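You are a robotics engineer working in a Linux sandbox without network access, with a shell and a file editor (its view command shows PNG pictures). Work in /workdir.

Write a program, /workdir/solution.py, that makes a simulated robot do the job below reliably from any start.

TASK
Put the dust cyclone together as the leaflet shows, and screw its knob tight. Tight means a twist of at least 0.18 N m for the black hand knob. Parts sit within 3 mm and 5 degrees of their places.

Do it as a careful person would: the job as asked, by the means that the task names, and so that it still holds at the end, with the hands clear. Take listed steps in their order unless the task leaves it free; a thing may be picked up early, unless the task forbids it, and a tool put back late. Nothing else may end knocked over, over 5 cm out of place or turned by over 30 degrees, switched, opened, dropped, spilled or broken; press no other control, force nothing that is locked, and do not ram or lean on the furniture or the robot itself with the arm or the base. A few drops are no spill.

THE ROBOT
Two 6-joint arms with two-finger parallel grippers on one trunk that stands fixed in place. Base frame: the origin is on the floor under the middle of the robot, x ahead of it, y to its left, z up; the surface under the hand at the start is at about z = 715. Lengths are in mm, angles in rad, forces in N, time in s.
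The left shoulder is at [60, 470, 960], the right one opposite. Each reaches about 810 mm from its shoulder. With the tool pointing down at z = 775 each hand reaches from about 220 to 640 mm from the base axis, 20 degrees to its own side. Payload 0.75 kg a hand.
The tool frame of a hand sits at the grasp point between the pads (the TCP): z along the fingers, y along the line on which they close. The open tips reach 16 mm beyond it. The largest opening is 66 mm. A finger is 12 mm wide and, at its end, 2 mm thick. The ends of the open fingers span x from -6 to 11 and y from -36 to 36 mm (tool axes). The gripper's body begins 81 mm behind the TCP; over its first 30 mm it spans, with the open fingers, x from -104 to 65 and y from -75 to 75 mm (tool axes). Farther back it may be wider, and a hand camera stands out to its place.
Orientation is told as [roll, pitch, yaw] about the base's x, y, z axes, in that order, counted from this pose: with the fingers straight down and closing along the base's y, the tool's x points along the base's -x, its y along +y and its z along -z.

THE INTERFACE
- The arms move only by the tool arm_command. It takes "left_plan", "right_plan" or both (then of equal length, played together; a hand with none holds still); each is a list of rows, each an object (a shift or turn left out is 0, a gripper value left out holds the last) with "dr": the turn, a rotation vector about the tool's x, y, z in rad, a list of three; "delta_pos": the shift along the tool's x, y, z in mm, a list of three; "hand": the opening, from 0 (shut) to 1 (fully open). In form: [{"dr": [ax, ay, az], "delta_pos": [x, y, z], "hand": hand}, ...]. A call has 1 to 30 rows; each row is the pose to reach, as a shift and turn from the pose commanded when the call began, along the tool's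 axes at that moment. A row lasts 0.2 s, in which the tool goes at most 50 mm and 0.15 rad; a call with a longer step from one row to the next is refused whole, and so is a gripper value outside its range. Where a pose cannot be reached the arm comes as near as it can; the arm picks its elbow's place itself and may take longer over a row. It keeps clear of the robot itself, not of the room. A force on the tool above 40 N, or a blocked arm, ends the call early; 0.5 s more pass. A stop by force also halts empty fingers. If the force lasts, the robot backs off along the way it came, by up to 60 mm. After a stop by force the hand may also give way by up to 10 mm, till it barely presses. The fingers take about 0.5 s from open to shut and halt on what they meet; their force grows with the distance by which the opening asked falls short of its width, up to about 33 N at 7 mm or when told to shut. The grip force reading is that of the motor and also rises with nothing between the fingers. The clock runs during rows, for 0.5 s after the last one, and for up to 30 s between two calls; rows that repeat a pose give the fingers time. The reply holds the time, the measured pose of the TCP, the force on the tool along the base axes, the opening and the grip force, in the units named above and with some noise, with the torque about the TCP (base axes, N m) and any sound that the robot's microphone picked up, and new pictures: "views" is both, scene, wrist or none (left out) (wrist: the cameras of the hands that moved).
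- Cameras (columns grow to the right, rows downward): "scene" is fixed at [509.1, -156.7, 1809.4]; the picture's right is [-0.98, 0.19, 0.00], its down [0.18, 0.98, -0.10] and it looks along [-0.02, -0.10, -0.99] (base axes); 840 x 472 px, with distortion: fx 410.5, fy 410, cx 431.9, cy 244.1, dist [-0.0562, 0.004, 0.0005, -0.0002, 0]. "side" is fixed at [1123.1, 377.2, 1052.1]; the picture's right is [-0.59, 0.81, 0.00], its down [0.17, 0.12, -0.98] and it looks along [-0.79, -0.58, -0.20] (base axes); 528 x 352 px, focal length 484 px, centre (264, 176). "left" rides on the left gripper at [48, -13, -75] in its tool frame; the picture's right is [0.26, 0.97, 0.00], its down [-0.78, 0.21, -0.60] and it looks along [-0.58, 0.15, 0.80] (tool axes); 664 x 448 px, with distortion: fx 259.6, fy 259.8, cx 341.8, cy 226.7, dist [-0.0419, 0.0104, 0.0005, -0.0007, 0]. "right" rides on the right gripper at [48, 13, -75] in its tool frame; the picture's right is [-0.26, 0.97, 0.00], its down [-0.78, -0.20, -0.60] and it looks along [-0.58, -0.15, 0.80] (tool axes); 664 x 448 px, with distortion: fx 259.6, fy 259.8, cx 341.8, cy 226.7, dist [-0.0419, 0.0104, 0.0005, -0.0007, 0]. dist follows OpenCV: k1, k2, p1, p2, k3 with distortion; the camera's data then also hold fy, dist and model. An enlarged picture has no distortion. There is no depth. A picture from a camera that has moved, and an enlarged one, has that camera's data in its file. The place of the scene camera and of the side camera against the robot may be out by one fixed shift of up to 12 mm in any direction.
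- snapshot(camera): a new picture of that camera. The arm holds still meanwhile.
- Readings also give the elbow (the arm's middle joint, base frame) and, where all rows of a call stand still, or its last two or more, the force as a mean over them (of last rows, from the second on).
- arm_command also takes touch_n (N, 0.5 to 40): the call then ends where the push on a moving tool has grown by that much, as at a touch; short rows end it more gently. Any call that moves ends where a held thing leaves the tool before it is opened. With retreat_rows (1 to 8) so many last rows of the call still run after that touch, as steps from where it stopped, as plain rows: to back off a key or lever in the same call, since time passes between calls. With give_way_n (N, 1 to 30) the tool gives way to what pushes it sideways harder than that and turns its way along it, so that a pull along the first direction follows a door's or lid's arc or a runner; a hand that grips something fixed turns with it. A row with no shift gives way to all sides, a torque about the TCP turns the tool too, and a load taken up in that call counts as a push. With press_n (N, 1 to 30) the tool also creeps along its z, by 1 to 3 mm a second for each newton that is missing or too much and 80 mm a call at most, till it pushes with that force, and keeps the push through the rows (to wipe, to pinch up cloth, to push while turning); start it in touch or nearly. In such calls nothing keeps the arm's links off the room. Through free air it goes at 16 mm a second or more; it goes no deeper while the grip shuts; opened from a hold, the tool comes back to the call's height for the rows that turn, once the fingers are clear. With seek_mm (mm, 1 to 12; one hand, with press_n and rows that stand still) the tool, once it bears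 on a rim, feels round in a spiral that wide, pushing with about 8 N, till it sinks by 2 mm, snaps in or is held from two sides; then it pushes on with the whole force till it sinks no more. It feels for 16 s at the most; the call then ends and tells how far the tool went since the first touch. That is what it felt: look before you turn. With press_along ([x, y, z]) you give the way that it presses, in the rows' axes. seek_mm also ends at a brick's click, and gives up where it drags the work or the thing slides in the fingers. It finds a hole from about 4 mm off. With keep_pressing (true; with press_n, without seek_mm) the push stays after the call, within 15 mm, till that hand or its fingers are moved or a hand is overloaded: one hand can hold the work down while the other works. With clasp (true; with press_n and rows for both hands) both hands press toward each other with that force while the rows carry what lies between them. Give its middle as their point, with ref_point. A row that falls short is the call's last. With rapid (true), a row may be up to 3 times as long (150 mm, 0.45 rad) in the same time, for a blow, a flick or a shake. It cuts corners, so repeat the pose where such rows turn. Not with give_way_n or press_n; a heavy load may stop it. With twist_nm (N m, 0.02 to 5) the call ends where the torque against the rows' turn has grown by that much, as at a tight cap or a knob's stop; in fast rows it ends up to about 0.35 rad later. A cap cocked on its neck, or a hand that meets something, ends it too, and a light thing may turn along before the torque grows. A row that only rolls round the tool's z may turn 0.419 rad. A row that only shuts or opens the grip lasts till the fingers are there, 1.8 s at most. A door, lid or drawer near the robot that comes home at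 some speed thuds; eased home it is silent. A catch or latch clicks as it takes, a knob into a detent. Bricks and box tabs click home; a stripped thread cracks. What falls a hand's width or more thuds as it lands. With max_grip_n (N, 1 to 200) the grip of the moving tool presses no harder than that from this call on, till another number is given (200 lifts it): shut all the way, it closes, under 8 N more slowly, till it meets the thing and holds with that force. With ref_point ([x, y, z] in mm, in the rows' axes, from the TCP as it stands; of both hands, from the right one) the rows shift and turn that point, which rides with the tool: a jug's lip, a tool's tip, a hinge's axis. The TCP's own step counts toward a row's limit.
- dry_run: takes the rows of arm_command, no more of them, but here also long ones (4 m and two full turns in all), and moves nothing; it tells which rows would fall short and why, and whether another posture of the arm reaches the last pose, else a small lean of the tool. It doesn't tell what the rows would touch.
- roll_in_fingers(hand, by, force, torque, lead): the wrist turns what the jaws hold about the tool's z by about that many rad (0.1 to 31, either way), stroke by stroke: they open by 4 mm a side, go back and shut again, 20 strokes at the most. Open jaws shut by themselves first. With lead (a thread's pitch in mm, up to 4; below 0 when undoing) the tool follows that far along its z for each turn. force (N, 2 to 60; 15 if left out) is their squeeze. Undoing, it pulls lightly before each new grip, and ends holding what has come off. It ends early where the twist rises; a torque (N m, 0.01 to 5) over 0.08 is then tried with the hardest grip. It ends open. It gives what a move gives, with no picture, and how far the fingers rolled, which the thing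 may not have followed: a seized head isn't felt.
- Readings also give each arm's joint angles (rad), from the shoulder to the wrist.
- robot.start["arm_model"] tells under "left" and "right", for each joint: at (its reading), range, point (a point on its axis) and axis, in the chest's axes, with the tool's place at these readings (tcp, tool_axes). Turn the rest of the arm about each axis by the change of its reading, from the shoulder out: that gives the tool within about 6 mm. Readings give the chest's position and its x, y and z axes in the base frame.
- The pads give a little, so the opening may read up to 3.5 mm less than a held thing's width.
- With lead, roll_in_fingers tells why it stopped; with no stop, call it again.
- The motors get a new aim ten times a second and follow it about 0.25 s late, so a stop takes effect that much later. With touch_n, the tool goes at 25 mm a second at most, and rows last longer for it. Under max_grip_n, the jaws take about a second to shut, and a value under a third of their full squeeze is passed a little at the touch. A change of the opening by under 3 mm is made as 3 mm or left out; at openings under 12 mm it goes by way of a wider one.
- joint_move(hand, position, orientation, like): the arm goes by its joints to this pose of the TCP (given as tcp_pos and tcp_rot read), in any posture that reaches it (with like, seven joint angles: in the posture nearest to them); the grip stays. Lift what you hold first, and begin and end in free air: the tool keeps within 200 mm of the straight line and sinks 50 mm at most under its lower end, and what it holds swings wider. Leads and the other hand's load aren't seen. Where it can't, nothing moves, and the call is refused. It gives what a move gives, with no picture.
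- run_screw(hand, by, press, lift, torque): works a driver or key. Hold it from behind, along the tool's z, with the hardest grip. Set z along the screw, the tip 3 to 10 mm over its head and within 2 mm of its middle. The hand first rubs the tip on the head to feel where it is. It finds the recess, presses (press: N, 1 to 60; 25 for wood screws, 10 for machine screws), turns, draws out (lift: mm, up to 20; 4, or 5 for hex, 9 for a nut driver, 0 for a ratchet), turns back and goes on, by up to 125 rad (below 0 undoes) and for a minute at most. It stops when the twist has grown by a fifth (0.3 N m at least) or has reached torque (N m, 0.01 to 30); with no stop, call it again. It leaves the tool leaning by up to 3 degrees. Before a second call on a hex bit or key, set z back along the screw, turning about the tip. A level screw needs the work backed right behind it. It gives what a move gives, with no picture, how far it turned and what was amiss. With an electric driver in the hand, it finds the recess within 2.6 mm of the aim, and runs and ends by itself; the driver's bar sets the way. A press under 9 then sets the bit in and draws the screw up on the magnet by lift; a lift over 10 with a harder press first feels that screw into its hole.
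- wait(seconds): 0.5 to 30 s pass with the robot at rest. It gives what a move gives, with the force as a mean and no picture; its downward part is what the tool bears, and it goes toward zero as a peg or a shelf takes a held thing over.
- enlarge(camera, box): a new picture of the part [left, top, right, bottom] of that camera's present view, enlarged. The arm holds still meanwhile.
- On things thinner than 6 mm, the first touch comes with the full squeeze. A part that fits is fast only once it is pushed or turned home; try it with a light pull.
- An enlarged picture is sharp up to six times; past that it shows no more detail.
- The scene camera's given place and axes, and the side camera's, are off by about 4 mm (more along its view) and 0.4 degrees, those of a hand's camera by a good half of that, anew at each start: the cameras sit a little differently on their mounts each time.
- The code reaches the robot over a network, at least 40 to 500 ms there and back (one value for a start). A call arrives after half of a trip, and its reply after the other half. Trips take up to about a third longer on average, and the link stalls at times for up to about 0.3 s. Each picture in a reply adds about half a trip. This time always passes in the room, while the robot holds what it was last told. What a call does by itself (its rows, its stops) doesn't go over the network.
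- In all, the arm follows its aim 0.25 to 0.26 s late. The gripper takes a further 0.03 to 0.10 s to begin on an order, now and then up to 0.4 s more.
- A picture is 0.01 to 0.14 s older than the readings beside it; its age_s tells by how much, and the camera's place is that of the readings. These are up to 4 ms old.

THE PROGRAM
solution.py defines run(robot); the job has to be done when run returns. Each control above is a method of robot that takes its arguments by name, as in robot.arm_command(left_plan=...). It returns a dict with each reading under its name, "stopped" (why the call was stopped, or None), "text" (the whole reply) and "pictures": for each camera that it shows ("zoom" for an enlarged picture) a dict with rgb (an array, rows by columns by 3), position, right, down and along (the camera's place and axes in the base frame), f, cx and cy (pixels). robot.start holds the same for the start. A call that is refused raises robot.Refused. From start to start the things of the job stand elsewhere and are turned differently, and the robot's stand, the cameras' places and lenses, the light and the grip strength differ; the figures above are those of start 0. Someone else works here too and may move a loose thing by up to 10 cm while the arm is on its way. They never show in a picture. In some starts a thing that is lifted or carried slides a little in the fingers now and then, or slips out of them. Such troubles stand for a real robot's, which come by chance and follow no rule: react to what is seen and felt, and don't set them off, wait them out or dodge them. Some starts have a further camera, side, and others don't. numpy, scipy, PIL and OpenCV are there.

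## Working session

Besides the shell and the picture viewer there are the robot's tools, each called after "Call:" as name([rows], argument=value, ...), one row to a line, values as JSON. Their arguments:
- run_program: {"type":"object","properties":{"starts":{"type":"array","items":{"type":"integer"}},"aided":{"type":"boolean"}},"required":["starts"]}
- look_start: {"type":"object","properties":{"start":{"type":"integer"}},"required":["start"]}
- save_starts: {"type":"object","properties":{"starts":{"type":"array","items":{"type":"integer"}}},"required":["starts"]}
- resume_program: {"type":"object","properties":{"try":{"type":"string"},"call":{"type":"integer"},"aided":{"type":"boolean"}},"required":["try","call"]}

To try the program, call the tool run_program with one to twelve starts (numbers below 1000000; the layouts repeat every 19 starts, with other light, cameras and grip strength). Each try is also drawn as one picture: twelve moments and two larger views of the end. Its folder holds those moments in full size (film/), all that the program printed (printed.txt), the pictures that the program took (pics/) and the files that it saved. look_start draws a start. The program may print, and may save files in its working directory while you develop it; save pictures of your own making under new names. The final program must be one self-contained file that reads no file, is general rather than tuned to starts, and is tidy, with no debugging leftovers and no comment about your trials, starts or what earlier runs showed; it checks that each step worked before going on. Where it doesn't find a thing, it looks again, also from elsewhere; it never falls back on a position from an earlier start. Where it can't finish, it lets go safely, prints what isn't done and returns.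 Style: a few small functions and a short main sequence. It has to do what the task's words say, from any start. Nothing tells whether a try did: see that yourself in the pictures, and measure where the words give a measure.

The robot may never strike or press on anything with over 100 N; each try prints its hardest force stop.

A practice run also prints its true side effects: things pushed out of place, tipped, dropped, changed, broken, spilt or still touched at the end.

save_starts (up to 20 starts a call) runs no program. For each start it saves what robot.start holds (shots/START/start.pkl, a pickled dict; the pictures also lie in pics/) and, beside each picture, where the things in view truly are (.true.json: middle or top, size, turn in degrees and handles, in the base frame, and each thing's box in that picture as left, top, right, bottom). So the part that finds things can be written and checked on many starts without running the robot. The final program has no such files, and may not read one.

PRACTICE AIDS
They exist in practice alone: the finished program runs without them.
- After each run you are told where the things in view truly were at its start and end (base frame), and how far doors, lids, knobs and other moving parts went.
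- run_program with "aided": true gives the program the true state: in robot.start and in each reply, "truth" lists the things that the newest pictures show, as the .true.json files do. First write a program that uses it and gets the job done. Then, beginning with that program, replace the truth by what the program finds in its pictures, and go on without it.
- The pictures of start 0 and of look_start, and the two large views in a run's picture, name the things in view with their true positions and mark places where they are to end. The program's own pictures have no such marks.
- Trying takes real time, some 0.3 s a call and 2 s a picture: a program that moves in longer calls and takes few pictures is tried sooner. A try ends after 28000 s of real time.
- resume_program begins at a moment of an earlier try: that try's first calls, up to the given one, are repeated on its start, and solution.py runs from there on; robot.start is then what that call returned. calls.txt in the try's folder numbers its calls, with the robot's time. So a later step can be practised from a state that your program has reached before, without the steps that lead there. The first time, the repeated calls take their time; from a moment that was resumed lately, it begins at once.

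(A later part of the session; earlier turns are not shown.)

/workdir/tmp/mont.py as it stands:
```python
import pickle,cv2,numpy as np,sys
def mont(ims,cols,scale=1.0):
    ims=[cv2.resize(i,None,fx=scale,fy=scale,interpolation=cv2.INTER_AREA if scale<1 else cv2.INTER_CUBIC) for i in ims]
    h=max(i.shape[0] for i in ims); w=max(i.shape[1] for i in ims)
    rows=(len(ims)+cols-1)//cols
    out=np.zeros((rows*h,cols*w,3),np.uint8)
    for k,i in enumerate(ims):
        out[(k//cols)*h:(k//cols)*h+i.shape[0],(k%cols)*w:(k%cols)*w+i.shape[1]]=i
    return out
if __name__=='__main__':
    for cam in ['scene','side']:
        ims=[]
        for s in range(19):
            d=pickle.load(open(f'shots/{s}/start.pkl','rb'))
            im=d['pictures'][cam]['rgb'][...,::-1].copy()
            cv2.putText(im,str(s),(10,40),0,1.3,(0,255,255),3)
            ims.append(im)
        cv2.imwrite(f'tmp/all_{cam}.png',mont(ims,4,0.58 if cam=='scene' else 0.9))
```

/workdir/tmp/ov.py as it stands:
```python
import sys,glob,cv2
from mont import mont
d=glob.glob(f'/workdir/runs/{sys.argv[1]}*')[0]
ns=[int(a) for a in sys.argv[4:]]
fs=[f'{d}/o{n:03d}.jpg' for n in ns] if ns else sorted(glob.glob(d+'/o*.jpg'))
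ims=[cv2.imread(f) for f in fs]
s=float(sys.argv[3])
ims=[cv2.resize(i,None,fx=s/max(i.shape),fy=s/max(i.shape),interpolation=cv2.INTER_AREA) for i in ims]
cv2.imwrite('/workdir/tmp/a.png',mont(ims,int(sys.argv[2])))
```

Call:
resume_program(try="010_start17", call=208, aided=true)

```text
start 17: the program ran to its end; ended at 513 s after 64 calls; force stops 0; side effects: cy knob is still touched; picture: runs/019_start17/film.png
truly, at the start (base frame, mm): orange cone middle [410.0, 70.0, 749.0], turned 94.0 degrees; pleated filter middle [335.0, 213.0, 753.0], turned 10.0 degrees; mesh sleeve middle [395.0, -120.0, 753.0], turned 4.0 degrees; clear dome middle [365.0, -225.0, 774.0], turned -90.0 degrees; black hand knob middle [384.0, 135.0, 737.0], turned -119.0 degrees; cyclone foot middle [354.0, -20.0, 797.0], turned -90.0 degrees; grey job board middle [335.0, -20.0, 729.0], turned -90.0 degrees; black hand vacuum plug middle [545.0, -50.0, 734.0], turned -25.0 degrees; hand vacuum cord middle [526.0, -325.0, 721.0]; grit crumb middle [626.0, 61.0, 718.0], turned -130.0 degrees; steel parts dish middle [650.0, 225.0, 723.0], turned 94.0 degrees
truly, at the end (base frame, mm): orange cone middle [374.0, -20.0, 755.0], turned 82.0 degrees; pleated filter middle [374.0, -20.0, 803.0], turned 71.0 degrees; mesh sleeve middle [375.0, -20.0, 803.0], turned -7.0 degrees; clear dome middle [374.0, -20.0, 808.0], turned -9.0 degrees; black hand knob middle [374.0, -21.0, 872.0], turned 69.0 degrees; cyclone foot middle [355.0, -20.0, 797.0], turned -91.0 degrees; grey job board middle [335.0, -20.0, 729.0], turned -90.0 degrees; black hand vacuum plug middle [545.0, -50.0, 734.0], turned -25.0 degrees; grit crumb middle [628.0, 34.0, 718.0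], turned 107.0 degrees; grit crumb middle [626.0, 61.0, 718.0], turned -130.0 degrees; grit crumb middle [627.0, 75.0, 718.0], turned 71.0 degrees; cyclone leaflet middle [342.0, -550.0, 848.0], turned -96.0 degrees; hand vacuum cord middle [526.0, -325.0, 721.0]; hand vacuum switch middle [711.0, -350.0, 864.0], turned to -11.0 degrees (shut -11.0, open 11.0); silver hand vacuum middle [634.0, -343.0, 797.0], turned 85.0 degrees; steel parts dish middle [650.0, 225.0, 723.0], turned 94.0 degrees
truly, parts that move: hand vacuum switch turns from -11 (shut) to 11 (open) degrees: -11 at the start, -11 to -11 on the way, -11 at the end
 left to [374.18 -18.56 890.44] within 1 miss 2.7 [-1.27  1.44 -3.65] calls 12 t 407.7
[ -2.08   3.41 140.35]
peck [ -0.35   0.17 138.53] (array([ 6.9, -9.5,  7.9]), array([0.14, 0.02, 0.02]), 32.6)
  [2] locate knob q=0.47 at [372.68 -19.41 862.9 ] tilt [-0.68  0.84] moved [-0.03 -0.04  0.04] in tool [ 2.15  0.22 22.07] 0.2s
[ -0.38   0.14 138.57]
  move left to [374.48 -18.62 890.4 ] within 1 miss 0.9 [-0.54 -0.2   1.27] calls 2 t 411.7
[ -1.07   1.68 145.27]
peck [  0.07  -0.22 139.18] (array([ 4.4, -6.7,  3.6]), array([ 0.1 ,  0.02, -0.02]), 32.6)
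  [3] locate knob q=0.48 at [373.17 -19.74 863.49] tilt [-0.67  0.55] moved [ 0.04  0.03 -0.01] in tool [ 2.12  0.27 22.08] 0.2s
[  0.11  -0.19 139.17]
  move left to [374.36 -18.51 890.41] within 1 miss 1.0 [-0.18 -0.97 -0.16] calls 6 t 420.5
[ -0.79   1.04 143.84]
peck [  0.23  -0.85 138.14] (array([  7.3, -12.5,   6.8]), array([ 0.07,  0.1 , -0.01]), 32.6)
  [4] locate knob q=0.46 at [373.34 -20.41 862.49] tilt [-0.99  0.85] moved [ 0.04 -0.01  0.02] in tool [ 2.08  0.27 22.06] 0.1s
[  0.27  -0.86 138.16]
[  0.46  -1.1  138.03] (array([-8.1, 12. ,  6.5]), array([-0.01,  0.  ,  0.03]), 32.6)
  [5] locate knob q=0.49 at [373.52 -20.65 862.37] tilt [-1.4   1.44] moved [-0.   -0.    0.02] in tool [ 2.08  0.26 22.04] 0.2s
[  0.46  -1.1  138.05]
CHECKPOINT on call 252
  fingers (42,) 42.5 0.0 t 426.2
  [6] locate knob q=0.15 at [375.64 -21.37 860.36] tilt [-5.45  4.4 ] moved [ 3.26 -2.47  7.89] in tool [-1.88 -0.99 14.19] 0.1s
[  2.57  -1.83 136.03]
  move left to [373.06 -19.55 882.36] within 0.8 miss 0.4 [-0.08 -0.42  0.2 ] calls 12 t 439.9
  [7] locate knob q=0.39 at [376.29 -20.28 859.14] tilt [-0.28  0.15] moved [ 0.65  1.09 -1.22] in tool [-3.21  0.84 23.41] 0.2s
[  3.23  -0.73 134.82]
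CHECKPOINT open call 268
d: the force on the tool changed by as much as was asked; the commanded pose is now the measured one
fingers rolled: 3.334
strokes: 3 [ 1.02  1.03  0.45 -0.04  1.67 -3.05] (array([ 1.5, -1.2, -0.8]), array([-0.11, -0.05,  0.1 ]), 66.1)
  [8] locate knob q=0.43 at [374.35 -19.73 858.42] tilt [0.06 0.09] moved [ 0.67 -3.08 -7.19] in tool [-0.16  2.14 30.53] 0.2s
[  1.29  -0.19 134.09]
s rolled: 0.052
strokes: 3
stopped: the arm has no room for the strokes [ 1.02  1.02  0.51 -0.04  1.63 -3.05] (array([  9.1, -14.3,   3.3]), array([0.05, 0.09, 0.19]), 32.9)
  [9] locate knob q=0.17 at [371.54 -14.48 852.54] tilt [ 2.22 -4.4 ] moved [0.21 3.22 7.51] in tool [-2.93  0.   23.14] 0.3s
[ -1.52   5.06 128.21]
```

```bash
cd /workdir && head -5 runs/019_start17/printed.txt | cut -c1-200; python3 tmp/ov.py 019 3 500 2 5 6 7 8 9; tail -20 runs/019_start17/calls.txt
```

```text
[ 1.    0.99  0.52 -0.    1.64  0.65]
  move left to [385.48 133.13 916.49] within 15 miss 1.5 [-1.04  0.46 -1.93] calls 1 t 373.4
  move left to [370.27 -13.14 916.49] within 4 miss 2.4 [ 0.4  -1.04 -4.23] calls 1 t 379.2
  move left to [374.22 -19.23 890.49] within 1 miss 0.9 [-0.09 -0.9  -0.15] calls 11 t 392.0
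[ -0.89   0.4  143.85]
253 426.2 s arm_command
254 426.5 s enlarge
255 427.1 s snapshot
256 428.3 s arm_command
257 429.6 s arm_command
258 430.6 s arm_command
259 431.6 s arm_command
260 432.6 s arm_command
261 433.6 s arm_command
262 434.6 s arm_command
263 435.6 s arm_command
264 436.9 s arm_command
265 437.9 s arm_command
266 438.9 s arm_command
267 439.9 s arm_command
268 440.3 s enlarge
269 483.3 s roll_in_fingers
270 483.6 s enlarge
271 512.6 s roll_in_fingers
272 512.9 s enlarge
```

View /workdir/tmp/a.png

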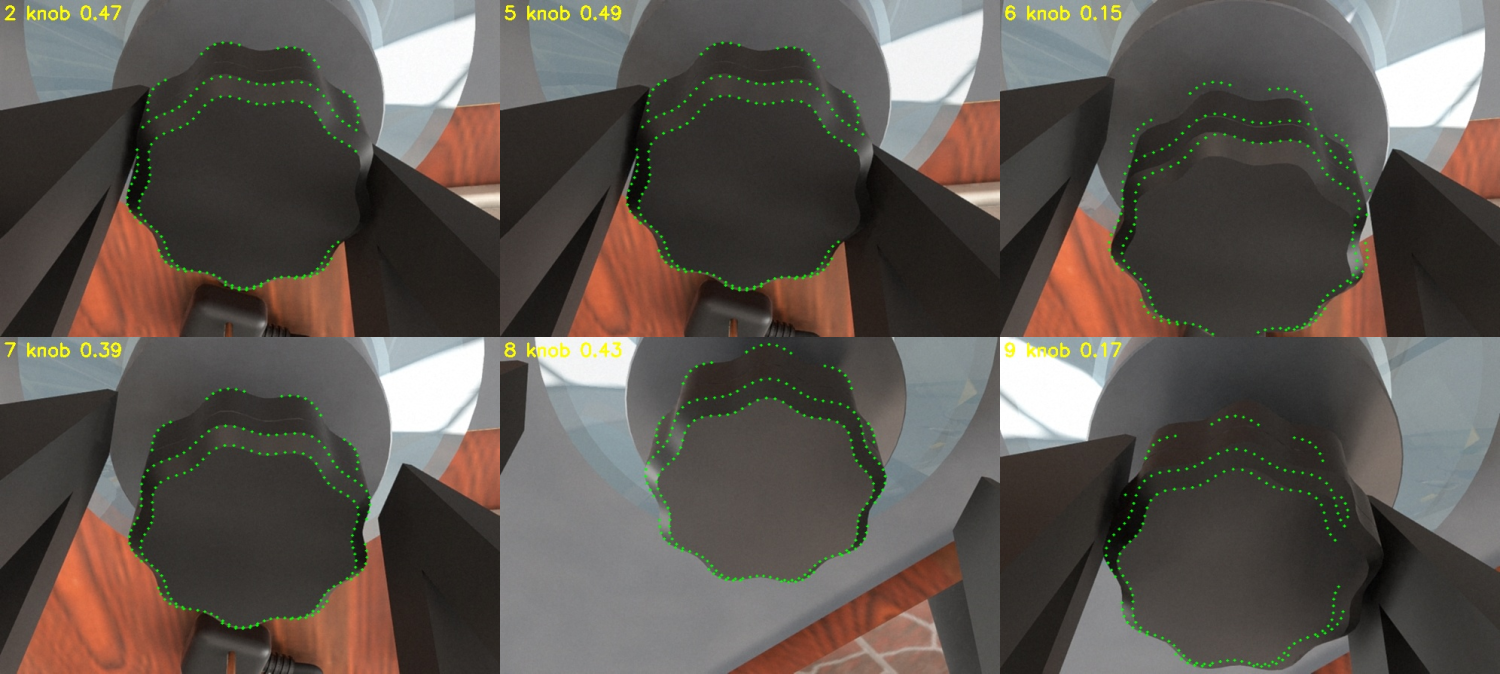

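```bash
cd /workdir && cat runs/019_start17/pics/$(ls runs/019_start17/pics | grep zoom.json | tail -1); echo; python3 - <<'EOF'
import pickle,numpy as np
d=pickle.load(open('shots/16/start.pkl','rb'))
print(d['arm_model']['left']['range'],d['arm_model']['right']['range'])
L=pickle.load(open('runs/019_start17/log.pkl','rb'))
print({k:(v if k!='rgb' else v.shape) for k,v in L[1]['lens'].items()})
import cv2
ims=[]
for s in (16,9,13,14):
    d=pickle.load(open(f'shots/{s}/start.pkl','rb')); ims.append(d['pictures']['left']['rgb'][:300,:,::-1])
import sys; sys.path.insert(0,'tmp')
from mont import mont
cv2.imwrite('tmp/a.png',mont(ims,2,1.3))
EOF
```

```text
{"position": [408.9, -55.6, 951.8], "right": [-0.617, -0.7855, -0.0495], "down": [-0.6462, 0.4697, 0.6015], "along": [-0.4492, 0.4031, -0.7973], "f": 906.1, "cx": 311.5, "cy": 358.2, "age_s": 0.086}
[[-3.05433, 3.05433], [-1.81514, 1.22173], [0.0, 0.0], [0.03491, 3.10669], [-3.05433, 3.05433], [-1.8326, 2.19911], [-3.05433, 3.05433]] [[-3.05433, 3.05433], [-1.81514, 1.22173], [0.0, 0.0], [0.03491, 3.10669], [-3.05433, 3.05433], [-1.8326, 2.19911], [-3.05433, 3.05433]]
{'position': array([320.9, -21.2, 959.2]), 'right': array([ 0.0635,  0.998 , -0.0025]), 'down': array([ 0.7758, -0.0478,  0.6291]), 'along': array([ 0.6278, -0.0418, -0.7773]), 'f': 859.4, 'cx': 321.0, 'cy': 329.7, 'age_s': 0.076, 'rgb': (447, 664, 3)}
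```

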